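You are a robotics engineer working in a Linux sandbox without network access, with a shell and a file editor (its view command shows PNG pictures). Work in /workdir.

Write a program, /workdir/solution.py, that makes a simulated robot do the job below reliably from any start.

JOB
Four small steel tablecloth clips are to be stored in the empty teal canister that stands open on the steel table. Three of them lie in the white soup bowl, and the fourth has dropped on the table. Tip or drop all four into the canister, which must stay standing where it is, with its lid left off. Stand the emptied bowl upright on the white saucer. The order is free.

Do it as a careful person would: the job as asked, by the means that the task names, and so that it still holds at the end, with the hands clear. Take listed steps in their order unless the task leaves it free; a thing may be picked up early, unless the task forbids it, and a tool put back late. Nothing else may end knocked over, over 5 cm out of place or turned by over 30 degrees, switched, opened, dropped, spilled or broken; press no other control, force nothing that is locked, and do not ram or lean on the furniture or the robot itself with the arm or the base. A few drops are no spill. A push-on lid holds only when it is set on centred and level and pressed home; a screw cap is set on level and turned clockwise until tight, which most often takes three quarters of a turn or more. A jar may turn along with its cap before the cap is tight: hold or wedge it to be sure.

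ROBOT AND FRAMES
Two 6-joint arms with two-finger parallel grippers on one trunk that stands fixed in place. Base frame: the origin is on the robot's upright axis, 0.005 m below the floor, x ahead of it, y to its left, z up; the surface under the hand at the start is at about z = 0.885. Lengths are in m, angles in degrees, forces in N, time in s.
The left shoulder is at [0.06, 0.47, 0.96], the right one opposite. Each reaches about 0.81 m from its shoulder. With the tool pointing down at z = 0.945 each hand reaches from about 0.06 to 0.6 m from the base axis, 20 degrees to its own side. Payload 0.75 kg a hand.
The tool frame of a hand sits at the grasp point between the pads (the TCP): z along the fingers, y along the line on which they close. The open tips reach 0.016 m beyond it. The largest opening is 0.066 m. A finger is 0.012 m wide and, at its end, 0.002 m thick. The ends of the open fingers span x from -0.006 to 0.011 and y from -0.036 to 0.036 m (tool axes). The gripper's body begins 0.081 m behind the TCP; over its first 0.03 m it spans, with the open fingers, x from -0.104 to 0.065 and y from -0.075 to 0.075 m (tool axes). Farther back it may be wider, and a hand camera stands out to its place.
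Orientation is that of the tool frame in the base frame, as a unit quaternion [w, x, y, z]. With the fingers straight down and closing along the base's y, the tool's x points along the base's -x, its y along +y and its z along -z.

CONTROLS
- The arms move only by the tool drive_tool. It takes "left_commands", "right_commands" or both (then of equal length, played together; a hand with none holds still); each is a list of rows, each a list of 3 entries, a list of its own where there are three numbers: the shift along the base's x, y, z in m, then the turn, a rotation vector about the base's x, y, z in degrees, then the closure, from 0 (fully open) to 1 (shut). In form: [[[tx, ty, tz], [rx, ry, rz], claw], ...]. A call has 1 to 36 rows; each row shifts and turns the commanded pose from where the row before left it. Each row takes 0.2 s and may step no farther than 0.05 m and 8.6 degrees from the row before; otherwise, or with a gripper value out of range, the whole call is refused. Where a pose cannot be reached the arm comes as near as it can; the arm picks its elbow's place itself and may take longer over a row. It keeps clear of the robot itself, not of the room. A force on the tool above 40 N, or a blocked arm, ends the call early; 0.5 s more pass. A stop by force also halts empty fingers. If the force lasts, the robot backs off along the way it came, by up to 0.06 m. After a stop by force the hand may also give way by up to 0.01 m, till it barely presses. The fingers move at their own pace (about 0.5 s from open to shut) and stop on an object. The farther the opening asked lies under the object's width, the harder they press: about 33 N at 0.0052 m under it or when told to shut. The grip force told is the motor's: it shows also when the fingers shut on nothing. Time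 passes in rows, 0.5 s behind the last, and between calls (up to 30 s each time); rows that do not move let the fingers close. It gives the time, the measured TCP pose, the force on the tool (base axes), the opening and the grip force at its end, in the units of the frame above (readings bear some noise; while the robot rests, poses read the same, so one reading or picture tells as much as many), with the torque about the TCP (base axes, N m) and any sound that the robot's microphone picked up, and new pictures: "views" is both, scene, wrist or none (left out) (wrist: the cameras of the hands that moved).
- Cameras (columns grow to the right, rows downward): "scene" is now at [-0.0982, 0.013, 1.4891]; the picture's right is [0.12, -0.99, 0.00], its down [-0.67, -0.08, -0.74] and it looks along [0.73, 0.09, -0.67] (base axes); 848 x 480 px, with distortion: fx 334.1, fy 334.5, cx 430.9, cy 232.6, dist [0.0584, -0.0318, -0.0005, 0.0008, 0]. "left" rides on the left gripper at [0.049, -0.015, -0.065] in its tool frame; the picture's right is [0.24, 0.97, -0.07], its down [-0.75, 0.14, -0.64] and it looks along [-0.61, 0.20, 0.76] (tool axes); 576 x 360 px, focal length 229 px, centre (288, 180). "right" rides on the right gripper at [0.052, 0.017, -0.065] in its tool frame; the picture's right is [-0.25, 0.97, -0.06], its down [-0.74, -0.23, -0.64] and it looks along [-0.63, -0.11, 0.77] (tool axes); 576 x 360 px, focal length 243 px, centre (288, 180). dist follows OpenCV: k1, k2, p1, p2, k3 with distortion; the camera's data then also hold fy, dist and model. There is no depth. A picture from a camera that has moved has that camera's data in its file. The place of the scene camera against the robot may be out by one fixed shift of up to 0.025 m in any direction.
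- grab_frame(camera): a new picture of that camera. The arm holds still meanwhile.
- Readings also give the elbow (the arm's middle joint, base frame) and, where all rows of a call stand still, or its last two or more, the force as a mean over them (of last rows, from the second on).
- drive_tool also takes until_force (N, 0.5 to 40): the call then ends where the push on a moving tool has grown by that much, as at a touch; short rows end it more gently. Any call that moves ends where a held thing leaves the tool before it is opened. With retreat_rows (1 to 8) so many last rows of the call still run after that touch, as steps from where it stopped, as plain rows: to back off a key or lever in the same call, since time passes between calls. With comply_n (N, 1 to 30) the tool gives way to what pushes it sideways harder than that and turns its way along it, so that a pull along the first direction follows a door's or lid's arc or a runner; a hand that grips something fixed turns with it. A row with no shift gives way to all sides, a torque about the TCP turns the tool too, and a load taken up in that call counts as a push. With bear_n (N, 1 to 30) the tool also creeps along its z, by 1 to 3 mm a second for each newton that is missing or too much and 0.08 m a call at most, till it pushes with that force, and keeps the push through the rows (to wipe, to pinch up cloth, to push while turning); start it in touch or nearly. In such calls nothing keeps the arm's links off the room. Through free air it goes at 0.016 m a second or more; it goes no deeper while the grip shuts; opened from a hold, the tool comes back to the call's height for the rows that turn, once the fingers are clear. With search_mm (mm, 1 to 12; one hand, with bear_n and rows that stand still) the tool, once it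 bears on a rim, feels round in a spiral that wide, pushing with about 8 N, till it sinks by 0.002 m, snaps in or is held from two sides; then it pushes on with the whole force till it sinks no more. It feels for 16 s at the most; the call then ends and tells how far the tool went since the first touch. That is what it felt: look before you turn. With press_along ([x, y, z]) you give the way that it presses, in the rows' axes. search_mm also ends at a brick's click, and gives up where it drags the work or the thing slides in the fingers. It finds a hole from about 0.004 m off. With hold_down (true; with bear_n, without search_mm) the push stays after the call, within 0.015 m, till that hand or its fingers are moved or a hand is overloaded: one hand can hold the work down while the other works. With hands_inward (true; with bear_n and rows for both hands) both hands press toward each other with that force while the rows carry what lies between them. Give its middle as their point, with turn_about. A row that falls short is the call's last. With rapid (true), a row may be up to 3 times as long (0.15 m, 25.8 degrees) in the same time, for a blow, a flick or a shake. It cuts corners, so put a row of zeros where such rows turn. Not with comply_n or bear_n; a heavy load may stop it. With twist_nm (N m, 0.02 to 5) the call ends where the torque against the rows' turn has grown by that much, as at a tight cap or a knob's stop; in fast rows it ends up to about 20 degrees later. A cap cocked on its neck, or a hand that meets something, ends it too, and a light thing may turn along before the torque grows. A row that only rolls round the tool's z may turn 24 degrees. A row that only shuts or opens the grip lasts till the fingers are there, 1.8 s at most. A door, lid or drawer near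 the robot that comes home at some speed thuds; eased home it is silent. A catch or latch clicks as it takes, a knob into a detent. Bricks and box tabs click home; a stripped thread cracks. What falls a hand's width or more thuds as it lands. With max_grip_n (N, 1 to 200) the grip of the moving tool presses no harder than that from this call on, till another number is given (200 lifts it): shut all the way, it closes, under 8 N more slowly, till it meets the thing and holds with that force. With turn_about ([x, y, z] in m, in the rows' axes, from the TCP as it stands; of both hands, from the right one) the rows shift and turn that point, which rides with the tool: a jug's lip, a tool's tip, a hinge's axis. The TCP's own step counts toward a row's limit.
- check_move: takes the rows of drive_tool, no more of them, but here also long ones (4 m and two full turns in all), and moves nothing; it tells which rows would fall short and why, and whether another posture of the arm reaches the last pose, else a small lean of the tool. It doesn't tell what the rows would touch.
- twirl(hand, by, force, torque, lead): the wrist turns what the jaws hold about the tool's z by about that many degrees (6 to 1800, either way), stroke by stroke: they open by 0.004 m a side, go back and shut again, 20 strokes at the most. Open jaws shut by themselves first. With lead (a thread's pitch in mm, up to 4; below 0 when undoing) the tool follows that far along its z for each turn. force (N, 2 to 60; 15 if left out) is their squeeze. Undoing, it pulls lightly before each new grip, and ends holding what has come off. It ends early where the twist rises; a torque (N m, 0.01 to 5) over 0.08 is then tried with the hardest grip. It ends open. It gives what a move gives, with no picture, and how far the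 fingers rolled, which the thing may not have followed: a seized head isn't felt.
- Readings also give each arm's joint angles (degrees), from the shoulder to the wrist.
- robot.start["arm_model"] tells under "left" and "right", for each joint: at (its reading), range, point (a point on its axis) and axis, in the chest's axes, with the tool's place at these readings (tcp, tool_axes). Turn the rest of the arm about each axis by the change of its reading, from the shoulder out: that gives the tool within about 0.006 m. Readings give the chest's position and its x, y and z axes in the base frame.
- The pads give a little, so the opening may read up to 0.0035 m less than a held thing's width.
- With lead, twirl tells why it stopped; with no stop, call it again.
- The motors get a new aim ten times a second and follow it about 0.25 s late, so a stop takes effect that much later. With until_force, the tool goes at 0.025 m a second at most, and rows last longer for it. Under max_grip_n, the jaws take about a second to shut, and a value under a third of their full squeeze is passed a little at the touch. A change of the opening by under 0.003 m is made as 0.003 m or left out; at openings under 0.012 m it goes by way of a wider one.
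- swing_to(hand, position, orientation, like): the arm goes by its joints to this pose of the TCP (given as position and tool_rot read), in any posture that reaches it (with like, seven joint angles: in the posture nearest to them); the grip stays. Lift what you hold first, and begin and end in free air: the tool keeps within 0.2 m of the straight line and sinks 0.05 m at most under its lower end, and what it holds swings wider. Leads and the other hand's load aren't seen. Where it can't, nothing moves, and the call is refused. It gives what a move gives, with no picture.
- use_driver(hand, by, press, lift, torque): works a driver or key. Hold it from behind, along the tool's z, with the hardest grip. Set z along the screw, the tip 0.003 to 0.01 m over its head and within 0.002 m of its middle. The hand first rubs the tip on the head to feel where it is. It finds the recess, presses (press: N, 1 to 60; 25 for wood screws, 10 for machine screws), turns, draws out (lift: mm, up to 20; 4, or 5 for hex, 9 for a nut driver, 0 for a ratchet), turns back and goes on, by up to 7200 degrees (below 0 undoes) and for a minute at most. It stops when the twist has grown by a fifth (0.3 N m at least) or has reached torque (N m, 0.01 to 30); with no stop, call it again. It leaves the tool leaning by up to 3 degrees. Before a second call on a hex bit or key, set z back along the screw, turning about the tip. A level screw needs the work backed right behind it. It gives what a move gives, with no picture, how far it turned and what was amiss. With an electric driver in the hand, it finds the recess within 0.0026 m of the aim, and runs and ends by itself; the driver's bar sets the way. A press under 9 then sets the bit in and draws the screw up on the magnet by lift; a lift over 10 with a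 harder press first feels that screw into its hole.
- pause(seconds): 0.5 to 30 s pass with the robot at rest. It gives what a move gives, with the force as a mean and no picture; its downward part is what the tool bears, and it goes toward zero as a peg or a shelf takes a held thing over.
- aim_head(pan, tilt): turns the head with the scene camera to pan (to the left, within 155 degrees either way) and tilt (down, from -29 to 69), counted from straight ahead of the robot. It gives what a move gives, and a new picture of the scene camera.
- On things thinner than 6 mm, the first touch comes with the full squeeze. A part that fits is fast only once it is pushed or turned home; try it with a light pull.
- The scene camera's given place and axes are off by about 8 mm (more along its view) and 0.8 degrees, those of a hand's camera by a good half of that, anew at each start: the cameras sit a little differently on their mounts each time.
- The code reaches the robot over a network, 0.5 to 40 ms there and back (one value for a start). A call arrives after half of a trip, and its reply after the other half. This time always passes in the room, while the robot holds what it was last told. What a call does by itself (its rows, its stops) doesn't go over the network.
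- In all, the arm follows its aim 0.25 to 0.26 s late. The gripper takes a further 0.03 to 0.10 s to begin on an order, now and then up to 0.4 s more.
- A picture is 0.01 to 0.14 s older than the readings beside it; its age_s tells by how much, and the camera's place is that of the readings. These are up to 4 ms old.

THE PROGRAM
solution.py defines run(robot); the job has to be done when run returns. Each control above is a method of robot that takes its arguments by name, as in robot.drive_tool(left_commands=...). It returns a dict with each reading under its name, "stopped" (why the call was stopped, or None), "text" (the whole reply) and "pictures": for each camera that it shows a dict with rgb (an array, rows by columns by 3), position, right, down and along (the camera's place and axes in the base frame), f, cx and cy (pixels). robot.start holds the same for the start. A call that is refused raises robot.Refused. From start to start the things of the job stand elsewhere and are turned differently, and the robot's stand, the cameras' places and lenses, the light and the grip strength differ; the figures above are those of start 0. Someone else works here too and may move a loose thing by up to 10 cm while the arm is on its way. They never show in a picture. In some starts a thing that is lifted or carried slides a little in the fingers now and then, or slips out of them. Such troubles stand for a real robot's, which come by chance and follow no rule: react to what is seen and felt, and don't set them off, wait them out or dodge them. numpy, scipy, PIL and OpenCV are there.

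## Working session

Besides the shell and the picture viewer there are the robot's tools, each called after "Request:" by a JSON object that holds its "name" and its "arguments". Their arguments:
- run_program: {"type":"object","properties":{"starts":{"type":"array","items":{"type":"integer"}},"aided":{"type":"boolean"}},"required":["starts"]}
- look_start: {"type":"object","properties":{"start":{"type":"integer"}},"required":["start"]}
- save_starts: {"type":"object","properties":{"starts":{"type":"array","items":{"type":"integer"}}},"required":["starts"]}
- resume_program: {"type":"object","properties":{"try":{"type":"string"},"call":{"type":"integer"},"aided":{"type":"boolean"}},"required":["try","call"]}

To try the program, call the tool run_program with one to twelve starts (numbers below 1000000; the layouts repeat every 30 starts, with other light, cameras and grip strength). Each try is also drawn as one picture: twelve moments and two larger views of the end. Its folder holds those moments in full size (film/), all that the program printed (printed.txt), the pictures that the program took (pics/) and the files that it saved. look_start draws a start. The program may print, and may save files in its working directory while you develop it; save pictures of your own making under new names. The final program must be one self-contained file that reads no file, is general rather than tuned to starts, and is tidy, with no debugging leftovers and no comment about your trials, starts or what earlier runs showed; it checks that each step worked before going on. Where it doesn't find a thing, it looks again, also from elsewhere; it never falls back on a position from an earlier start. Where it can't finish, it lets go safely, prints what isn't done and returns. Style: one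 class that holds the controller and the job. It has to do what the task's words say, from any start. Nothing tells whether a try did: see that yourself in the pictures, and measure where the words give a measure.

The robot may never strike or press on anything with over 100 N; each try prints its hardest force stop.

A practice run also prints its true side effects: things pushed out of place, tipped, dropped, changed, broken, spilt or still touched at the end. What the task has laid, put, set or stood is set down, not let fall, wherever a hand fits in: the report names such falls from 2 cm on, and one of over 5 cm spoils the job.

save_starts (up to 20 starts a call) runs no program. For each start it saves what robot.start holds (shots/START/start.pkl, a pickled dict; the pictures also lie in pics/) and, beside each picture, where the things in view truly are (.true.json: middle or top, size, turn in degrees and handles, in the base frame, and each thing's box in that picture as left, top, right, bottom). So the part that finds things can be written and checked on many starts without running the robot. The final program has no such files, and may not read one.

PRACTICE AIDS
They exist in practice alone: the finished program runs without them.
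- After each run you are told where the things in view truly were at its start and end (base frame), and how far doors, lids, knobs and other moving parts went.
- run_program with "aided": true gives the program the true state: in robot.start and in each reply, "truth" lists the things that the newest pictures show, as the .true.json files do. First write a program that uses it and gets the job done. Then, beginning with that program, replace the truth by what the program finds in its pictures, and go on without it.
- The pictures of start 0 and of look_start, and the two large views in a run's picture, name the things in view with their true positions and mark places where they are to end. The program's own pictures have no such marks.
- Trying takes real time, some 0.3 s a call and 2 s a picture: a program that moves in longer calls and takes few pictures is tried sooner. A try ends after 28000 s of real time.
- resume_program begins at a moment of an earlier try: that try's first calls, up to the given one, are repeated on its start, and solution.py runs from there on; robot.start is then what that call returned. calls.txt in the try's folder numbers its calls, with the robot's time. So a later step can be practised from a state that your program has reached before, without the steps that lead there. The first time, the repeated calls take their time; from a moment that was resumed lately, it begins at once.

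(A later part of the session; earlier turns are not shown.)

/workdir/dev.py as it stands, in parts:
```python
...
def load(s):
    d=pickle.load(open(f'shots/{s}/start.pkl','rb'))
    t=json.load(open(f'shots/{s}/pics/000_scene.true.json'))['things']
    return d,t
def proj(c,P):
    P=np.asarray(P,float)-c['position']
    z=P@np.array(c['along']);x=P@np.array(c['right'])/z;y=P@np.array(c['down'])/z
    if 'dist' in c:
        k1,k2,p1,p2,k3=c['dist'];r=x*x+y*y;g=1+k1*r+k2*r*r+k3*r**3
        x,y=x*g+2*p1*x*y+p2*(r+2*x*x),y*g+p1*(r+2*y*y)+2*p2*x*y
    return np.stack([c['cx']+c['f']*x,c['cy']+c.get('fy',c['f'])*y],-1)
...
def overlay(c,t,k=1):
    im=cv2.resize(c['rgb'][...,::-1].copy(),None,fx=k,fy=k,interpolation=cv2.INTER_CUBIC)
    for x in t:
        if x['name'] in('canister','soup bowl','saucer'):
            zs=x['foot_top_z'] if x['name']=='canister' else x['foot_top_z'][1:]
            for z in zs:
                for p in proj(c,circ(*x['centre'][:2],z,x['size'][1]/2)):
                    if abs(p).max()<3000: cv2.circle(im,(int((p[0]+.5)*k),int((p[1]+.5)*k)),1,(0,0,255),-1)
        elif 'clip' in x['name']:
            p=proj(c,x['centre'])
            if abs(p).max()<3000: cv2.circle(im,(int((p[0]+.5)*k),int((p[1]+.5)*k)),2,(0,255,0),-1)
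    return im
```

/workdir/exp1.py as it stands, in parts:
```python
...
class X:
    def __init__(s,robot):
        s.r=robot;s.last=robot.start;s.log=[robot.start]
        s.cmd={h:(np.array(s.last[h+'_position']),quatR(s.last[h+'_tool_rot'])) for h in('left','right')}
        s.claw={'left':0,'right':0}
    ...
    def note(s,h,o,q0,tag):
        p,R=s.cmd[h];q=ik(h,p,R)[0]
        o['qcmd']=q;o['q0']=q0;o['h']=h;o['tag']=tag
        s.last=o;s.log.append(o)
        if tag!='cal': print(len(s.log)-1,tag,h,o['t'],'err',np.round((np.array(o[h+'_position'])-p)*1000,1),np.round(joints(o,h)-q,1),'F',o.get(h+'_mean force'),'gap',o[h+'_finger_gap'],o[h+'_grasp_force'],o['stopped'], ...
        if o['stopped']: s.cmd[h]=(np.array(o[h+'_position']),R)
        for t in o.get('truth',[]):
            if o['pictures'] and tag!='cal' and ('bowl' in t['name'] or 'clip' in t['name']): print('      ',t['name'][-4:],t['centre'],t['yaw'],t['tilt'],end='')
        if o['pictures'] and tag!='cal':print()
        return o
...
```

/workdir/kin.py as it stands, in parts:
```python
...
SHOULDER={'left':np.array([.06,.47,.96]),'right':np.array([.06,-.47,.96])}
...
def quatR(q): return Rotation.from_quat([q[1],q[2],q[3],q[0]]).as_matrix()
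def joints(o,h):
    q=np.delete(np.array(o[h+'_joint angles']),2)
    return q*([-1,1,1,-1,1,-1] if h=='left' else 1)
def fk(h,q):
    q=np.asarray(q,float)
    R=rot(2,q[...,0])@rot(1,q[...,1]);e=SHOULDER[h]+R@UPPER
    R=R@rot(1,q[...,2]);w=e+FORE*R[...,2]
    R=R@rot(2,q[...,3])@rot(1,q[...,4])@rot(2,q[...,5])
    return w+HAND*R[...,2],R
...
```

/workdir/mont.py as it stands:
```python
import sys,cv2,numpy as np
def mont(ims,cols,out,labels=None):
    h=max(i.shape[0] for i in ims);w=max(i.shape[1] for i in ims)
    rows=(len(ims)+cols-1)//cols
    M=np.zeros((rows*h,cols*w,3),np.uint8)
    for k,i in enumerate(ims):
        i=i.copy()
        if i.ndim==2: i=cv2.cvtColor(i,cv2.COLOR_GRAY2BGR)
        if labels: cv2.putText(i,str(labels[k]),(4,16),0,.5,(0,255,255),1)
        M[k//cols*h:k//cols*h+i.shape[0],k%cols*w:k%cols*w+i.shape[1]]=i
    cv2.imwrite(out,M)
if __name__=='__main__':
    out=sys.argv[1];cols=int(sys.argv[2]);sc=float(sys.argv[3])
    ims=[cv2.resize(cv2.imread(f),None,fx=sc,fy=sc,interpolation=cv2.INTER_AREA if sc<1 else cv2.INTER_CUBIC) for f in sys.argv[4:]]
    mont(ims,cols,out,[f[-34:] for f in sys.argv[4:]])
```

Request:
{"name": "run_program", "arguments": {"starts": [3,8,11], "aided": true}}

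```text
start 3: the program ran to its end; ended at 194 s after 61 calls; force stops 1, the hardest at 40 N; side effects: none; picture: runs/004_start3/film.png
truly, at the start (base frame, m): tablecloth clip middle [0.5, -0.273, 0.911], turned -98.0 degrees; canister middle [0.423, -0.073, 0.95], turned -146.0 degrees; tablecloth clip middle [0.493, -0.234, 0.917], turned -133.0 degrees; tablecloth clip middle [0.491, -0.26, 0.898], turned 21.0 degrees; tablecloth clip middle [0.345, 0.109, 0.89], turned -49.0 degrees; soup bowl middle [0.497, -0.259, 0.911], turned -86.0 degrees; saucer middle [0.647, -0.161, 0.891], turned -172.0 degrees; stained napkin middle [0.457, 0.419, 0.884], its own corners [[0.225, 0.507, 0.883], [0.365, 0.189, 0.883], [0.69, 0.33, 0.884], [0.55, 0.654, 0.885]], 99% lying open
truly, at the end (base frame, m): tablecloth clip middle [0.478, -0.098, 0.909], turned -5.0 degrees; canister middle [0.387, -0.046, 0.95], turned -152.0 degrees; tablecloth clip middle [0.456, -0.146, 0.92], turned -114.0 degrees; tablecloth clip middle [0.488, -0.12, 0.898], turned -147.0 degrees; soup bowl middle [0.483, -0.122, 0.911], turned 45.0 degrees; saucer middle [0.647, -0.161, 0.891], turned -172.0 degrees; napkin middle [0.522, -0.548, 0.883], its own corners [[0.339, -0.358, 0.885], [0.336, -0.722, 0.884], [0.696, -0.731, 0.883], [0.699, -0.368, 0.884]], 100% lying open; stained napkin middle [0.457, 0.419, 0.884], its own corners [[0.225, 0.507, 0.883], [0.365, 0.189, 0.883], [0.69, 0.33, 0.884], [0.55, 0.654, 0.885]], 99% lying open
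tched; short by 0.006 m and 3.0 degrees)', 'stops so far: 1, the hardest at 40 N']
54  right 181.5 err [-104.4   78.7   43. ] [  0.4   5.2 -22.3  34.5  26.9 -73.1] F None gap 0.0072 33.5 None ['right hand out of reach, approached as far as the arm can: row 1 (row 1: the arm is stretched; short by 0.005 m and 3.0 degrees)', 'stops so far: 1, the hardest at 40 N']
55 above right 183.3 err [-104.3   76.9   21.1] [  0.4  -4.2  -0.6  39.4  17.2 -92.2] F [26.84, 14.61, -0.05] gap 0.0072 33.1 None ['stops so far: 1, the hardest at 40 N']
       clip [0.468, -0.089, 0.946] 25.0 133       clip [0.438, -0.111, 0.952] 160.0 79       clip [0.49, -0.106, 0.942] -131.0 25       bowl [0.483, -0.118, 0.95] 44.0 18
56 down right 186.8 err [-105.1   75.5   48. ] [  0.2  -7.6   0.4  44.1  17.7 -99.9] F None gap 0.0069 33.1 stopped in row 15 (right hand): the force on the tool changed by as much as was asked; the commanded pose now lies on the row's line, as far along as the tool got ['stops so far: 1, the hardest at 40 N', "stopped in row 15 (right hand): the force on the tool changed by as much as was asked; the commanded pose now lies on the row's line, as far along as the tool got"]
       clip [0.467, -0.089, 0.92] 25.0 132       clip [0.437, -0.111, 0.925] 161.0 80       clip [0.489, -0.106, 0.915] -131.0 25       bowl [0.482, -0.118, 0.922] 44.0 17
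57 open right 188.2 err [ 0.3 -0.5 -4.4] [ -13.9    3.5   -8.3   51.3    9.  -115.9] F [17.51, 8.41, 3.69] gap 0.033 0.4 None ['stops so far: 1, the hardest at 40 N']
       clip [0.478, -0.098, 0.909] -5.0 126       clip [0.456, -0.146, 0.92] -114.0 133       clip [0.488, -0.12, 0.898] -147.0 0       bowl [0.483, -0.122, 0.911] 45.0 0
58  right 191.4 err [-4.7  1.9  6. ] [ -12.6    8.   -17.6   45.5   22.  -106.5] F [-23.9, -7.32, -6.2] gap 0.033 0.2 None ['stops so far: 1, the hardest at 40 N']
       clip [0.478, -0.098, 0.909] -5.0 126       clip [0.456, -0.146, 0.92] -114.0 133       clip [0.488, -0.12, 0.898] -147.0 0       bowl [0.483, -0.122, 0.911] 45.0 0
59  right 193.5 err [116.4  34.4 -37.9] [ -3.4  32.5 -26.6  19.9  12.4 -56.9] F None gap 0.033 0.1 None ['right hand out of reach, approached as far as the arm can: row 8 (row 8: joint 5 at its end (1 is at the shoulder); short by 0.004 m and 1.0 degrees)', 'stops so far: 1, the hardest at 40 N']
       clip [0.478, -0.098, 0.909] -5.0 126       clip [0.456, -0.146, 0.92] -114.0 133       clip [0.488, -0.12, 0.898] -147.0 0       bowl [0.483, -0.122, 0.911] 45.0 0

start 8: the program ran to its end; ended at 188 s after 59 calls; force stops 0; side effects: none; picture: runs/004_start8/film.png
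truly, at the start (base frame, m): tablecloth clip middle [0.462, -0.196, 0.92], turned -122.0 degrees; canister middle [0.333, -0.024, 0.952], turned -172.0 degrees; tablecloth clip middle [0.49, -0.174, 0.912], turned -60.0 degrees; tablecloth clip middle [0.46, -0.177, 0.899], turned 48.0 degrees; tablecloth clip middle [0.426, 0.105, 0.891], turned 110.0 degrees; soup bowl middle [0.466, -0.177, 0.913], turned -93.0 degrees; saucer middle [0.642, -0.166, 0.892], turned 0.0 degrees; stained napkin middle [0.505, 0.501, 0.885], its own corners [[0.284, 0.614, 0.885], [0.386, 0.283, 0.885], [0.726, 0.385, 0.885], [0.623, 0.723, 0.886]], 99% lying open; napkin middle [0.457, -0.467, 0.885], its own corners [[0.297, -0.258, 0.886], [0.252, -0.618, 0.885], [0.609, -0.669, 0.885], [0.654, -0.308, 0.886]], 100% lying open
truly, at the end (base frame, m): canister middle [0.323, -0.021, 0.952], turned -177.0 degrees; tablecloth clip middle [0.418, 0.048, 0.891], turned 138.0 degrees; soup bowl middle [0.648, -0.168, 0.922], turned -46.0 degrees; saucer middle [0.642, -0.166, 0.892], turned 0.0 degrees; napkin middle [0.457, -0.467, 0.885], its own corners [[0.297, -0.258, 0.886], [0.252, -0.618, 0.885], [0.609, -0.669, 0.885], [0.654, -0.308, 0.886]], 100% lying open; stained napkin middle [0.505, 0.501, 0.885], its own corners [[0.284, 0.614, 0.885], [0.386, 0.283, 0.885], [0.726, 0.385, 0.885], [0.623, 0.723, 0.886]], 99% lying open
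truly, parts that move: iron heat dial turns from 0 (shut) to 270 (open) degrees: 0 at the start, 0 to 0 on the way, 0 at the end
6] 30.0 64       clip [0.409, -0.06, 1.046] 50.0 114       clip [0.413, -0.062, 1.067] -124.0 105       clip [0.418, 0.048, 0.891] 138.0 0       bowl [0.41, -0.066, 1.076] 51.0 76
49 pour85 right 160.6 err [  7.1   4.1 -11.8] [-0.9  1.7 -1.3  1.8 -0.6 -0.9] F [1.62, 0.43, 1.51] gap 0.0047 23.4 None ['heard: thud, thud']
       clip [0.418, 0.048, 0.891] 138.0 0       bowl [0.395, -0.059, 1.095] 56.0 90
50 pour100 right 162.7 err [  7.    4.  -12.5] [-0.8  1.6 -1.   1.3 -0.7 -0.5] F [1.22, -1.25, 0.81] gap 0.0047 23.1 None []
       clip [0.418, 0.048, 0.891] 138.0 0       bowl [0.38, -0.048, 1.104] 62.0 105
51 pour115 right 164.8 err [  8.9   3.  -11.2] [-0.9  1.5 -1.3  1.3 -0.7 -0.2] F [1.68, 1.75, 2.34] gap 0.0047 22.8 None []
       bowl [0.365, -0.037, 1.109] 66.0 120
52 pour135 right 167.3 err [  9.2   2.3 -11.9] [-0.8  1.2 -0.7  1.  -1.   0.5] F [1.76, 2.65, 2.15] gap 0.0047 22.9 None []
       bowl [0.344, -0.021, 1.106] 72.0 140
53  right 173.7 err [  6.9   3.5 -10.3] [ 0.1  2.2 -2.  -0.7  0.7 -0.1] F [-1.11, 0.27, 0.45] gap 0.0047 23.0 None []
54  right 177.4 err [  7.1   5.2 -16.9] [-0.1  4.  -4.5  1.1  2.2 -1.6] F [-19.43, -10.28, -10.4] gap 0.0047 23.0 None []
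55 above right 179.1 err [  8.5   2.9 -21.2] [-0.4  3.8 -3.3  1.4  1.  -1.2] F [19.45, 10.92, 4.09] gap 0.0051 22.7 None []
       clip [0.418, 0.048, 0.891] 138.0 0       bowl [0.648, -0.167, 0.925] -45.0 4
56 down right 180.8 err [ 7.1  2.1 30.5] [-0.4  0.1 -6.7  4.   6.4 -3.9] F None gap 0.0055 22.7 stopped in row 6 (right hand): the force on the tool changed by as much as was asked; the commanded pose now lies on the row's line, as far along as the tool got ["stopped in row 6 (right hand): the force on the tool changed by as much as was asked; the commanded pose now lies on the row's line, as far along as the tool got"]
       clip [0.418, 0.048, 0.891] 138.0 0       bowl [0.648, -0.167, 0.924] -46.0 2
57 open right 182.1 err [0. 0. 0.] [-0.3  0.3 -1.   1.6  1.  -0.8] F [-5.23, -2.87, -1.72] gap 0.0335 0.0 None []
       clip [0.418, 0.048, 0.891] 138.0 0       bowl [0.648, -0.168, 0.922] -46.0 0
58  right 184.5 err [ 4.1  1.7 -8.7] [-0.4  2.  -2.3  1.9  1.5 -1.3] F [18.41, 9.86, 0.26] gap 0.0335 0.0 None []
       clip [0.418, 0.048, 0.891] 138.0 0       bowl [0.648, -0.168, 0.922] -46.0 0
59  right 187.6 err [ 6.4  1.4 11.6] [-0.3  2.6 -4.8  0.8  3.   1. ] F [10.8, 1.22, 9.36] gap 0.0335 0.0 None []
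       clip [0.418, 0.048, 0.891] 138.0 0       bowl [0.648, -0.168, 0.922] -46.0 0

start 11: the program ran to its end; ended at 189 s after 60 calls; force stops 0; side effects: none; picture: runs/004_start11/film.png
truly, at the start (base frame, m): tablecloth clip middle [0.504, -0.278, 0.89], turned -94.0 degrees; canister middle [0.392, -0.068, 0.943], turned 155.0 degrees; tablecloth clip middle [0.498, -0.256, 0.902], turned -54.0 degrees; tablecloth clip middle [0.5, -0.248, 0.89], turned 21.0 degrees; tablecloth clip middle [0.451, 0.083, 0.882], turned -91.0 degrees; soup bowl middle [0.491, -0.266, 0.905], turned -86.0 degrees; saucer middle [0.659, -0.178, 0.884], turned -2.0 degrees; stained napkin middle [0.451, 0.412, 0.877], its own corners [[0.218, 0.499, 0.877], [0.358, 0.182, 0.877], [0.683, 0.323, 0.877], [0.542, 0.647, 0.878]], 99% lying open
truly, at the end (base frame, m): canister middle [0.39, -0.058, 0.943], turned 156.0 degrees; soup bowl middle [0.669, -0.179, 0.914], turned -36.0 degrees; saucer middle [0.659, -0.178, 0.884], turned -2.0 degrees; stained napkin middle [0.451, 0.412, 0.877], its own corners [[0.218, 0.499, 0.877], [0.358, 0.182, 0.877], [0.683, 0.323, 0.877], [0.542, 0.647, 0.878]], 99% lying open; napkin middle [0.517, -0.555, 0.876], its own corners [[0.333, -0.365, 0.878], [0.331, -0.729, 0.877], [0.691, -0.738, 0.877], [0.694, -0.374, 0.877]], 100% lying open
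clip [0.49, -0.099, 1.025] 57.0 51       clip [0.464, -0.103, 1.017] 88.0 51       clip [0.472, -0.129, 1.021] 161.0 51       bowl [0.479, -0.111, 1.042] 56.0 51
48 pour70 right 159.0 err [  8.8   6.1 -27. ] [-0.3  3.5 -0.8 -0.3  0.5  0.4] F [12.72, 15.48, 5.6] gap 0.0068 25.9 None []
       clip [0.482, -0.09, 1.048] 62.0 75       clip [0.456, -0.097, 1.03] 57.0 98       clip [0.465, -0.122, 1.045] 179.0 75       bowl [0.465, -0.1, 1.063] 61.0 75
49 pour85 right 161.1 err [  4.2   4.2 -17. ] [-0.2  2.3 -0.8  0.5  0.7  0.8] F [3.45, 3.62, 2.44] gap 0.0069 25.8 None ['heard: thud, thud']
       bowl [0.448, -0.091, 1.079] 63.0 88
50 pour100 right 163.3 err [  5.2   2.5 -15.1] [-0.4  2.  -0.9  0.9  0.6  0.6] F [2.79, 2.31, 2.88] gap 0.0069 26.1 None []
       bowl [0.435, -0.084, 1.088] 66.0 103
51 pour115 right 165.4 err [  6.6   1.9 -15.1] [-0.6  2.2 -0.9  0.6  0.6  1.1] F [1.64, 1.39, 2.61] gap 0.0069 26.1 None []
       bowl [0.422, -0.073, 1.09] 68.0 117
52 pour135 right 167.9 err [  6.2   2.3 -15.7] [-0.4  2.3 -1.   0.7  0.4  1. ] F [1.95, 3.12, 2.37] gap 0.0068 25.8 None []
       bowl [0.402, -0.056, 1.083] 70.0 133
53  right 174.3 err [  3.4   0.4 -19.3] [ 0.4  2.1 -0.6 -1.7  0.6  0.3] F [-20.73, -9.52, -11.85] gap 0.0067 26.4 None []
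54  right 178.0 err [  2.8   0.6 -23.5] [-0.4  3.2 -2.6  1.2  2.5 -1.3] F [-28.95, -15.24, -13.63] gap 0.0065 25.9 None []
55 above right 179.7 err [  4.3   0.4 -27.3] [-0.4  4.  -3.   1.5  1.8 -0.9] F [23.15, 10.16, 4.11] gap 0.007 26.0 None []
       bowl [0.669, -0.179, 0.918] -37.0 6
56 down right 181.4 err [ 5.5 -1.1 25. ] [-0.5  0.7 -7.1  3.9  7.8 -4.2] F None gap 0.0072 25.7 stopped in row 6 (right hand): the force on the tool changed by as much as was asked; the commanded pose now lies on the row's line, as far along as the tool got ["stopped in row 6 (right hand): the force on the tool changed by as much as was asked; the commanded pose now lies on the row's line, as far along as the tool got"]
       bowl [0.669, -0.18, 0.917] -37.0 5
57 open right 183.5 err [ 0.3 -0.5  0.3] [-0.1  1.2 -3.   1.5  3.7 -1. ] F [-2.29, -2.01, -0.22] gap 0.0331 0.1 None []
       bowl [0.669, -0.179, 0.914] -36.0 0
58  right 185.9 err [  3.    1.1 -10.9] [-0.3  2.7 -3.6  2.1  3.6 -1.9] F [21.25, 10.55, -0.03] gap 0.0331 0.1 None []
       bowl [0.669, -0.179, 0.914] -36.0 0
59  right 189.0 err [ 7.1  1.6 12.1] [ 0.6  3.4 -5.7 -0.3  4.   0.9] F [11.79, 1.15, 10.36] gap 0.0331 0.1 None []
       bowl [0.669, -0.179, 0.914] -36.0 0
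```

```bash
cd /workdir; for s in 3 8 11; do echo == $s; awk '/^(2[7-9]|3[0-9]|4[0-7]) /{p=1} /^48 /{p=0} p' runs/004_start$s/printed.txt | grep -E -A1 "shut|lift|over|stopped|heard|pour45|reach" | sed -E 's/ +/ /g' | cut -c1-250; done
```

```text
== 3
31 left 126.9 err [-1.4 2.3 18.5] [-0. -1.4 -1.6 0.1 3.8 0.1] F None gap 0.066 0.0 stopped in row 10 (left hand): the force on the tool changed by as much as was asked; the commanded pose now lies on the row's line, as far along as the tool got ["sto
32 shut left 128.3 err [-0.1 0.2 0. ] [-0. 0.5 -0.8 0.1 1.2 0.1] F [-3.24, 4.98, -0.82] gap 0.0318 33.5 None []
 clip [0.5, -0.273, 0.911] -98.0 0 clip [0.493, -0.234, 0.917] -133.0 90 clip [0.491, -0.26, 0.898] 21.0 0 clip [0.34, 0.107, 0.89] -48.0 0 bowl [0.497, -0.259, 0.911] -86.0 0
33 lift left 129.6 err [ -1.9 2. -13.2] [-0. 2. -0.6 0.1 1.4 0.1] F [-0.54, 1.02, -8.53] gap 0.0318 32.4 None []
 clip [0.5, -0.273, 0.911] -98.0 0 clip [0.493, -0.234, 0.917] -133.0 90 clip [0.491, -0.26, 0.898] 21.0 0 clip [0.34, 0.107, 0.918] -48.0 2 bowl [0.497, -0.259, 0.911] -86.0 0
--
37 drop left 138.2 err [ 0.8 -1.6 2.6] [ 0. 0.7 -2.2 -0.3 2.4 0.1] F [-2.97, 2.6, -2.12] gap 0.0459 0.1 None ['heard: thud']
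 clip [0.5, -0.273, 0.911] -98.0 0 clip [0.493, -0.234, 0.917] -133.0 90 clip [0.491, -0.26, 0.898] 21.0 0 bowl [0.497, -0.259, 0.911] -86.0 0
--
43 shut right 155.5 err [ 1.2 -1.9 -3.6] [-0.6 0.1 0.3 0.6 -0.9 -0.7] F [-11.74, -7.99, 4.89] gap 0.0072 33.0 None []
 clip [0.5, -0.255, 0.906] -102.0 18 clip [0.489, -0.222, 0.919] 112.0 105 bowl [0.498, -0.252, 0.913] -79.0 2
44 lift right 157.5 err [ -0.4 -2.1 -28.9] [-0.6 3.2 0.7 0.9 -1.2 -1. ] F [0.0, -0.2, -14.19] gap 0.0072 33.2 None []
 clip [0.496, -0.264, 0.912] -101.0 22 clip [0.485, -0.229, 0.922] 94.0 109 bowl [0.494, -0.26, 0.918] -78.0 7
--
46 over right 165.4 err [ 4.7 -2. -18.1] [ 0. 2.3 -1.4 -1.2 1.2 -0.2] F [-28.82, -12.27, -15.71] gap 0.0072 33.1 None []
 clip [0.501, -0.101, 1.027] 35.0 29 clip [0.482, -0.125, 1.04] 167.0 91 clip [0.503, -0.115, 1.021] -179.0 9 bowl [0.5, -0.122, 1.036] 45.0 9
47 pour45 right 167.2 err [ 31.4 -14.8 -75.1] [-14.1 16.7 -17.6 34.5 17.7 -4.8] F None gap 0.0072 32.9 stopped in row 7 (right hand): the force on the tool passed its limit at 40 N (the readings are from after the stop); the commanded pose is now the
 clip [0.512, -0.106, 1.008] 37.0 39 clip [0.492, -0.129, 1.022] 150.0 86 clip [0.515, -0.121, 1.005] -176.0 19 bowl [0.511, -0.126, 1.02] 46.0 19
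== 8
31 left 113.8 err [-3.5 1.7 23.6] [-0.1 -1.8 -2. 0.1 4.8 -0.2] F None gap 0.0659 0.1 stopped in row 9 (left hand): the force on the tool changed by as much as was asked; the commanded pose now lies on the row's line, as far along as the tool got ["st
32 shut left 115.7 err [0.3 0.8 1.7] [ 0. 0.6 -1.6 0.3 2.3 -0.1] F [-9.63, 9.44, -2.14] gap 0.0 16.3 stopped in row 3 (left hand): the held thing left the tool; the commanded pose is now the measured one ['stopped in row 3 (left hand): the held thing
 clip [0.462, -0.196, 0.92] -122.0 23 clip [0.49, -0.174, 0.912] -60.0 0 clip [0.46, -0.177, 0.899] 48.0 0 clip [0.418, 0.048, 0.891] 138.0 0 bowl [0.466, -0.177, 0.913] -93.0 0
33 lift left 117.0 err [ -1.2 0.6 -12.2] [-0.1 2. -1.4 0.3 2.1 -0.1] F [-2.91, 2.44, -6.51] gap 0.0 15.7 None []
 clip [0.462, -0.196, 0.92] -122.0 23 clip [0.49, -0.174, 0.912] -60.0 0 clip [0.46, -0.177, 0.899] 48.0 0 clip [0.418, 0.048, 0.891] 138.0 0 bowl [0.466, -0.177, 0.913] -93.0 0
--
43 shut right 141.2 err [ 4.4 0.7 -2.8] [-0.5 0.6 -0.5 -0.1 -0.7 -0.1] F [-10.73, -11.93, 3.99] gap 0.0059 22.9 None []
 clip [0.461, -0.211, 0.915] -144.0 20 clip [0.488, -0.177, 0.903] -50.0 30 clip [0.418, 0.048, 0.891] 138.0 0 bowl [0.462, -0.179, 0.913] -90.0 0
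44 lift right 143.2 err [ 1.9 0.2 -25.1] [-0.3 3. 0.4 0.3 -1.1 -0.9] F [-2.97, -2.44, -10.5] gap 0.0051 23.3 None []
 clip [0.461, -0.213, 0.924] -142.0 13 clip [0.485, -0.18, 0.906] -49.0 38 clip [0.418, 0.048, 0.891] 138.0 0 bowl [0.459, -0.182, 0.919] -87.0 9
--
46 over right 151.0 err [ 5.2 0.2 -16.3] [-0.2 2.4 -1.4 -0.6 1.5 -0.4] F [-17.51, -10.89, -11.4] gap 0.0047 23.1 None []
 clip [0.436, -0.06, 1.046] -18.0 19 clip [0.394, -0.06, 1.032] 77.0 37 clip [0.417, -0.086, 1.032] 179.0 7 clip [0.418, 0.048, 0.891] 138.0 0 bowl [0.411, -0.079, 1.045] 37.0 7
47 pour45 right 155.5 err [ 10.3 7.1 -34.2] [-0.7 4.2 -0.9 1.1 0.4 -1. ] F [15.65, 19.54, 5.04] gap 0.0047 22.7 None []
 clip [0.444, -0.056, 1.057] -12.0 43 clip [0.419, -0.069, 1.024] 60.0 81 clip [0.434, -0.088, 1.047] -166.0 51 clip [0.418, 0.048, 0.891] 138.0 0 bowl [0.423, -0.078, 1.051] 44.0 51
== 11
31 left 113.9 err [-2.3 0.8 28.1] [-0.2 -1.7 -2.9 0.3 5.7 -0.4] F None gap 0.066 0.1 stopped in row 8 (left hand): the force on the tool changed by as much as was asked; the commanded pose now lies on the row's line, as far along as the tool got ["st
32 shut left 115.4 err [-0.6 0.2 0.5] [-0.1 0.6 -1.3 0.3 1.9 -0.3] F [-6.57, 6.34, -0.6] gap 0.0008 26.4 None []
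 clip [0.504, -0.278, 0.89] -94.0 0 clip [0.498, -0.256, 0.902] -54.0 0 clip [0.5, -0.248, 0.89] 21.0 0 clip [0.462, 0.077, 0.886] -106.0 11 bowl [0.491, -0.266, 0.905] -86.0 0
33 lift left 116.7 err [ -1.5 0.2 -10.7] [-0.2 1.9 -1.4 0.3 2. -0.4] F [-5.35, 4.59, -6.74] gap 0.0008 26.3 None []
 clip [0.504, -0.278, 0.89] -94.0 0 clip [0.498, -0.256, 0.902] -54.0 0 clip [0.5, -0.248, 0.89] 21.0 0 clip [0.463, 0.076, 0.906] -105.0 10 bowl [0.491, -0.266, 0.905] -86.0 0
--
37 drop left 124.6 err [ 3.7 -2. -11.8] [ 0.2 2.1 -2.4 -0.5 3.1 0.8] F [8.76, -12.99, 2.61] gap 0.0464 0.1 None ['heard: thud']
 clip [0.504, -0.278, 0.89] -94.0 0 clip [0.498, -0.256, 0.902] -54.0 0 clip [0.5, -0.248, 0.89] 21.0 0 bowl [0.491, -0.266, 0.905] -86.0 0
--
43 shut right 141.5 err [ 0.4 1.6 -7.8] [-0.4 0.7 0.1 1.1 -1.2 -0.6] F [-11.49, -7.83, 5.28] gap 0.0074 25.6 None []
 clip [0.492, -0.277, 0.89] -85.0 0 clip [0.485, -0.255, 0.903] -49.0 0 bowl [0.483, -0.266, 0.905] -80.0 0
44 lift right 143.5 err [ -1.3 0.1 -31.2] [-0.5 3.7 0.6 1.3 -1.6 -0.8] F [-0.85, -0.61, -13.35] gap 0.0073 26.5 None []
 clip [0.488, -0.28, 0.894] -84.0 6 clip [0.482, -0.257, 0.905] -49.0 6 bowl [0.48, -0.268, 0.909] -79.0 6
--
46 over right 151.5 err [ 2.5 -0.4 -21.3] [ 0.4 2. -0.3 -1.8 0.6 0.3] F [-17.55, -8.23, -9.13] gap 0.007 25.6 None []
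 clip [0.471, -0.092, 1.025] 51.0 10 clip [0.447, -0.094, 1.033] 87.0 10 clip [0.452, -0.12, 1.02] 159.0 10 bowl [0.47, -0.113, 1.039] 46.0 10
47 pour45 right 156.1 err [ 9.2 5.9 -38.3] [ 0. 4.3 -0.6 -0.7 0.7 0.4] F [19.51, 17.83, 6.28] gap 0.007 26.2 None []
 clip [0.49, -0.099, 1.025] 57.0 51 clip [0.464, -0.103, 1.017] 88.0 51 clip [0.472, -0.129, 1.021] 161.0 51 bowl [0.479, -0.111, 1.042] 56.0 51
```

```bash
cd /workdir && cat > t2.py <<'E'
from dev import *
from kin import *
np.set_printoptions(linewidth=200,suppress=True)
for s in(3,8):
    log=pickle.load(open(f'runs/004_start{s}/log.pkl','rb'))
    for o in log[1:29]:
        h=o['h'];q=joints(o,h);p=np.array(o[h+'_position'])
        print(s,h[0],o['tag'][:3].ljust(3),np.round(o['qcmd']-o['q0']).astype(int),np.round(q-o['qcmd'],1),round(np.hypot(*(p-SHOULDER[h])[:2]),2),np.round((p-fk(h,o['qcmd'])[0])*1000).astype(int))
E
python3 t2.py
```

```text
3 l swi [ 0  1 -6  0  4  0] [ 0.1 -0.1  1.  -0.  -0.4  0.1] 0.24 [-1  0 -4]
3 l cal [-53  23 -14  12 -39  54] [ 0.2  0.6 -0.  -0.1  0.9 -0.1] 0.48 [ 1  1 -6]
3 l cal [ 10   3  -2 -28  11 -34] [-0.2  0.3  0.6  0.3 -0.4  0.3] 0.45 [ 0 -1 -6]
3 l cal [-24   4 -10  23   7 -46] [ 0.3 -0.   1.2 -0.3 -0.4  0.4] 0.46 [ 1  2 -7]
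3 l cal [ 43  24 -20 -45   8 100] [-0.3  0.5  0.5  0.7 -0.1 -0.4] 0.53 [ 0 -1 -9]
3 l cal [-33  -8   7  39 -12 -65] [ 0.3  2.8 -0.2 -0.2  0.   0.2] 0.55 [  5  -4 -26]
3 l cal [ -2   2  -6  13 -20 124] [ 0.1  0.7  0.5 -0.1  0.5 -0.1] 0.62 [  1   0 -12]
3 l cal [ -14  -27   42   -8  -17 -227] [ 0.2  2.   0.3 -0.1  0.1  0.3] 0.52 [  3  -4 -20]
3 l cal [ 14   9 -11  -4  20  97] [-0.3  0.5  0.5  0.1  0.1 -0.3] 0.5 [-2 -1 -8]
3 l cal [-10   0   5  21  -4  -9] [ 0.2  0.6 -0.4 -0.5  0.4  0.4] 0.51 [ 0 -1 -4]
3 l cal [ 15  11 -29 -29  26  18] [-0.3  0.2  0.5  0.2  0.1 -0.3] 0.51 [-2 -1 -5]
3 l cal [ 0  8 -5  4 -7 25] [-0.   0.4  0.7 -0.1  0.5  0. ] 0.56 [-2  1 -8]
3 l cal [ -5 -12  22 -11 -24 -97] [ 0.2  2.6 -0.  -0.2  0.2  0.5] 0.57 [  4  -3 -25]
3 l     [ 58 -37  21  11  50  61] [ 0.   1.1 -0.4 -0.2  0.2  0.1] 0.24 [ 4  0 -3]
3 r swi [-49 -20  26   0  -7 -49] [ 0.1  1.2 -0.1  0.3  0.1  0. ] 0.24 [ 4  1 -5]
3 r cal [ 42  35 -25 -17 -16 -63] [-0.4 -0.2  1.6  0.3 -0.3  0.2] 0.46 [-1 -4 -7]
3 r cal [ -5 -31  43  30 -29  89] [ 0.2  1.6  0.1 -0.2  0.3 -0.3] 0.37 [  1   1 -11]
3 r cal [-12  22 -42 -12  37 -86] [ 0.1  0.1  1.   0.2 -0.4  0.4] 0.4 [-1  2 -6]
3 r cal [ 26 -14  22 -15  -9  61] [-0.2  1.7  0.   0.2 -0.1 -0.3] 0.35 [  4   3 -11]
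3 r cal [ 15  -2  12 -11  -9  33] [-0.2  1.8 -0.4  0.4  0.4 -0.4] 0.35 [  1   3 -10]
3 r cal [-23   0   0  39 -22  33] [-0.1  1.4  0.3  0.2  0.1 -0.6] 0.41 [  2   1 -12]
3 r cal [ -29    2    5   11   -9 -190] [ 0.1  0.3 -0.1 -0.   0.1 -0.2] 0.43 [ 0  1 -2]
3 r cal [ 46  26 -41 -47  24 271] [-0.3  0.1  1.   0.6 -0.1 -0.5] 0.52 [ 0 -1 -7]
3 r cal [ -21   -9   13   15   10 -189] [ 0.1  2.1  0.2  0.1 -0.4  0. ] 0.44 [  3   4 -17]
3 r cal [ 21  -8   7  -3 -10 125] [-0.2  2.2  0.   0.2  0.2 -0.1] 0.44 [  3   3 -16]
3 r cal [ -41    4  -11   20   19 -151] [ 0.3  0.1  0.9 -0.3 -0.2  0.2] 0.41 [-1  1 -6]
3 r cal [ 16   4  -8 -10  10  38] [-0.2  0.1  0.9  0.2 -0.4 -0.1] 0.4 [ 1 -1 -5]
3 r     [-33 -29  26   0   3  27] [-0.3  1.5 -0.1  0.  -0.1 -0.5] 0.25 [ 6 -1 -6]
8 l swi [ 0  1 -6  0  4  0] [ 0.1 -0.3  0.8 -0.  -0.3  0.3] 0.24 [-1  0 -3]
8 l cal [-80  46 -34  43 -10  27] [ 0.3  0.3  1.1 -0.4 -0.2 -0.3] 0.49 [ 1  1 -9]
8 l cal [  -7   -7    1  -14  -23 -172] [ 0.2  2.4  0.5 -0.2  0.1  0.2] 0.55 [  2  -6 -26]
8 l cal [ 10  -6  -6 -27  10  33] [-0.1  2.7  0.1  0.   0.1 -0.2] 0.51 [  3 -10 -25]
8 l cal [ 15 -28  45  15 -15 156] [-0.4  1.8 -0.2  0.1  0.3 -0.6] 0.39 [  1  -6 -11]
8 l cal [ 13   1   1 -31   7 -29] [-0.4  0.8  0.1  0.4 -0.  -0.1] 0.36 [ 0 -2 -6]
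8 l cal [-30   8 -13  25   9 -53] [ 0.1  0.3  0.1 -0.3  0.3  0.4] 0.38 [ 0  0 -3]
8 l cal [ 56  14   0 -47  -1 120] [ 0.1  0.1  0.2  0.4  0.1 -0.4] 0.43 [ 0  2 -3]
8 l cal [-41  -3  -2  41 -11 -82] [ 0.2  2.3  0.8 -0.2  0.2  0.4] 0.46 [  2  -1 -24]
8 l cal [ -2   2  -4  18 -19 120] [-0.   0.8  0.5 -0.1  0.3 -0.3] 0.53 [  0  -1 -12]
8 l cal [ 35  16 -22 -52  30  -7] [ 0.1 -0.1  1.3  0.2 -0.4  0.6] 0.52 [ 0  1 -7]
8 l cal [ -20   -8   13   -5  -13 -201] [ 0.3  2.6 -0.5  0.3  0.6  0.2] 0.53 [  7  -4 -22]
8 l cal [-35 -26  32  54 -24 -25] [ 0.3  1.8  0.2 -0.7 -0.   0.4] 0.45 [  1  -5 -16]
8 l     [ 85  -8 -11 -19  61 112] [-0.2  1.3  0.5  0.1 -0.1 -0.3] 0.24 [ 5 -1 -9]
8 r swi [-49 -29  39   0 -11 -49] [ 0.   1.2 -0.1  0.2  0.1  0. ] 0.24 [ 4  1 -5]
8 r cal [ 77  27 -15 -18 -28 111] [-0.1  0.4  0.4  0.4  0.5 -0.2] 0.45 [ 0 -2 -6]
8 r cal [-19 -17  22  24 -15 -39] [ 0.1  2.  -0.5 -0.1  0.8  0.2] 0.41 [  2   4 -12]
8 r cal [  -8   12  -25  -17   32 -109] [ 0.   0.2  0.7  0.4 -0.1 -0.1] 0.38 [-1  1 -5]
8 r cal [  0 -15  27  16 -22  50] [ 0.1  1.8 -0.2 -0.1  0.3 -0.1] 0.36 [  2   3 -10]
8 r cal [ 10  15 -27 -28  25 -45] [-0.2  0.4  0.3  0.4  0.2  0.3] 0.38 [ 0  0 -4]
8 r cal [-27   6  -2  36   1   1] [ 0.3  0.1  0.6 -0.4  0.  -0. ] 0.39 [-2  0 -4]
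8 r cal [  5 -14  31  -6 -58 -98] [-0.3  1.8 -0.1  0.1  0.6 -0.3] 0.47 [  3   0 -16]
8 r cal [ -6  18 -35  14  63 117] [ 0.2  0.5  0.1 -0.3  0.1 -0.1] 0.4 [ 0  1 -4]
8 r cal [ 20  -8  11 -16 -15  43] [-0.2  1.8  0.2  0.1 -0.1 -0.2] 0.41 [  3   3 -14]
8 r cal [ -7  -8   4 -17  -7 -97] [ 0.1  2.  -0.1  0.1  0.2  0.1] 0.4 [  3   5 -13]
8 r cal [-12  16  -8  39  14  73] [ 0.1  0.2  0.6 -0.4  0.1 -0.1] 0.42 [-1 -1 -5]
8 r cal [  9   0 -10 -24   8 -32] [-0.4  0.6  0.3 -0.1  0.2 -0.1] 0.41 [ 2 -2 -5]
8 r     [-43 -32  28  -3   2  25] [ 0.2  1.4 -0.2  0.3 -0.4 -0.1] 0.25 [ 7  2 -6]
```

```bash
cd /workdir && cat > fit0.py <<'E'
from dev import *
from kin import *
from scipy.optimize import least_squares
from scipy.ndimage import gaussian_filter1d
def feats(c):
    if 'F' not in c:
        a=cv2.GaussianBlur(c['rgb'].astype('f'),(0,0),.6)
        c['F']={'dark':-np.sqrt(a[...,0]/255),'white':a.min(2)/255,'teal':((a[...,1]+a[...,2])/2-a[...,0])/255*2}
    return c['F']
def samp(F,uv):
    return cv2.remap(F,uv[...,0].astype('f'),uv[...,1].astype('f'),cv2.INTER_LINEAR,borderMode=cv2.BORDER_CONSTANT,borderValue=float('nan'))
def moved(c,x,about):
    R=Rotation.from_rotvec(x[3:6]).as_matrix();d=dict(c)
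    d['position']=about+R@(c['position']-about)+x[:3]
    for k in('right','down','along'): d[k]=R@c[k]
    return d
def fingermask(o,h):
    c=o['pictures'][h];R=quatR(o[h+'_tool_rot']);p=np.array(o[h+'_position']);g=o[h+'_finger_gap']/2
    m=np.zeros(c['rgb'].shape[:2],'uint8')
    for s in(1,-1):
        P=np.array([[x,s*(g+y),z] for z,xs,ys in[(.02,(-.004,.012),(-.004,.007)),(-.045,(-.018,.03),(-.003,.028))] for x in xs for y in ys])
        cv2.fillConvexPoly(m,cv2.convexHull(proj(c,P@R.T+p).astype('int32')),1)
    return m>0
# rings: (name, r, z, feature, sign(+1: inside high), side(+1 near,-1 far,0 both))
RINGS=[('canister',.0505,.135,'dark',1,-1),('canister',.052,.134,'teal',-1,1),('canister',.052,.002,'teal',1,1),('soup bowl',.060,.057,'white',1,-1),('soup bowl',.060,.055,'white',1,1),('soup bowl',.05,.010,'white',1,1),('saucer',.072,.015,'white',1,-1),('saucer',.072,.013,'white',1,1),('canister',.052,None,'teal',1,0)]
def model(c,pos,i):
    n,r,z,f,sg,side=RINGS[i];P0=pos[n];v=c['position']-P0;d=np.hypot(*v[:2]);a0=np.arctan2(v[1],v[0]);half=np.arccos(min(1,r/d))
    if z is None:
        if half<.3: return None
        a=np.repeat([a0-half,a0+half],10);zz=np.tile(np.linspace(.015,.12,10),2);T=np.tile([0,0,1.],(20,1))
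    else:
        a=np.arange(48)*np.pi/24;near=np.cos(a-a0)>np.cos(half)+1e-9;a=a[near if side>0 else ~near];zz=np.full(len(a),z);T=np.stack([-np.sin(a),np.cos(a),0*a],1)
    if not len(a): return None
    N=np.stack([np.cos(a),np.sin(a),0*a],1)
    return P0+r*N+zz[:,None]*[0,0,1],N,T
def edges(c,pos,rng,mask=None):
    out=[]
    for i,(n,r,z,f,sg,side) in enumerate(RINGS):
        m=model(c,pos,i)
        if m is None: continue
        P,N,T=m;ok=(P-c['position'])@c['along']>.03
        uv=proj(c,P);t=proj(c,P+T*1e-4)-uv;nn=np.stack([t[:,1],-t[:,0]],1);nn/=np.linalg.norm(nn,axis=1)[:,None]
        nn*=np.sign(np.sum(nn*(proj(c,P+N*1e-4)-uv),1))[:,None]
        s=np.arange(-rng-1,rng+1.01,.5);F=feats(c)[f]
        if mask is not None: F=np.where(mask,np.nan,F).astype('f')
        pr=samp(F,uv[:,None]+nn[:,None]*s[None,:,None])*sg
        g=np.nan_to_num(pr[:,:-4]-pr[:,4:]);s=s[2:-2]
        k=np.clip((g*(1-.4*(s/rng)**2)).argmax(1),1,len(s)-2);j=np.arange(len(k));a,b,d=g[j,k-1],g[j,k],g[j,k+1]
        off=s[k]+.5*np.clip(.5*(a-d)/np.minimum(a-2*b+d,-1e-6),-1,1);ok&=(b>.04)&(a>0)&(d>0)
        out.append(np.c_[P,N,uv+nn*off[:,None],nn,np.minimum(1,b/.12),np.full(len(k),i)][ok])
    return np.vstack(out)
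def res(c,E,dr=0,dz=0):
    P=E[:,:3]+E[:,3:6]*np.reshape(dr,(-1,1))+np.reshape(dz,(-1,1))*[0,0,1]
    return np.sum((proj(c,P)-E[:,6:8])*E[:,8:10],1)*E[:,10]
def calib(c,pos,about,sp,sr,mask=None):
    feats(c);best=None
    for dx in(-.04,0,.04):
      for dy in(-.04,0,.04):
        x=np.r_[0,0,0,dx*c['right']+dy*c['down']]
        for rng in(10,6,3,2):
            E=edges(moved(c,x,about),pos,rng,mask)
            x=least_squares(lambda x:np.r_[res(moved(c,x,about),E),x[:3]/sp*.5,x[3:]/sr*.5],x,loss='cauchy',f_scale=rng/4,x_scale=.01,max_nfev=8).x
        r=res(moved(c,x,about),E);sc=np.sum(E[:,10]*(np.abs(r)<.8*E[:,10]))
        if best is None or sc>best[0]: best=(sc,x,E)
    return best
def places(t):
    return {x['name']:np.r_[x['centre'][:2],x['foot_top_z'][0]] for x in t if 'size' in x}
def draw(c,E,k=1):
    im=cv2.resize(c['rgb'][...,::-1].copy(),None,fx=k,fy=k,interpolation=cv2.INTER_CUBIC)
    for p,r in zip(proj(c,E[:,:3]),res(c,E)/E[:,10]): cv2.circle(im,(int((p[0]+.5)*k),int((p[1]+.5)*k)),1,(0,255,0) if abs(r)<.8 else (0,0,255),-1)
    return im
if __name__=='__main__':
    np.set_printoptions(linewidth=200,suppress=True)
    D=[]
    for s in range(30):
        d,t=load(s);c=d['pictures']['scene'];sc,x,E=calib(c,places(t),c['position'],.02,.015)
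        c.pop('F');D.append(dict(kind='scene',s=s,c=c,x=x,E=E,about=c['position'],sc=sc))
    for s in(3,8,11):
        log=pickle.load(open(f'runs/004_start{s}/log.pkl','rb'));pos=places(log[0]['truth'])
        for o in log[1:]:
            if o['tag']=='cal':
                h=o['h'];c=o['pictures'][h];p=np.array(o[h+'_position']);sc,x,E=calib(c,pos,p,.008,.06,fingermask(o,h))
                c.pop('F');D.append(dict(kind=h,s=s,c=c,x=x,E=E,about=p,sc=sc,q=joints(o,h),R=quatR(o[h+'_tool_rot']),dq=o['qcmd']-o['q0']))
    pickle.dump(D,open('cal.pkl','wb'))
    mont([draw(moved(d['c'],d['x'],d['about']),d['E']) for d in D[30::8]],3,'v/a.png')
E
time python3 fit0.py
```

```text
real	0m26.725s
user	0m26.456s
sys	0m0.392s
```

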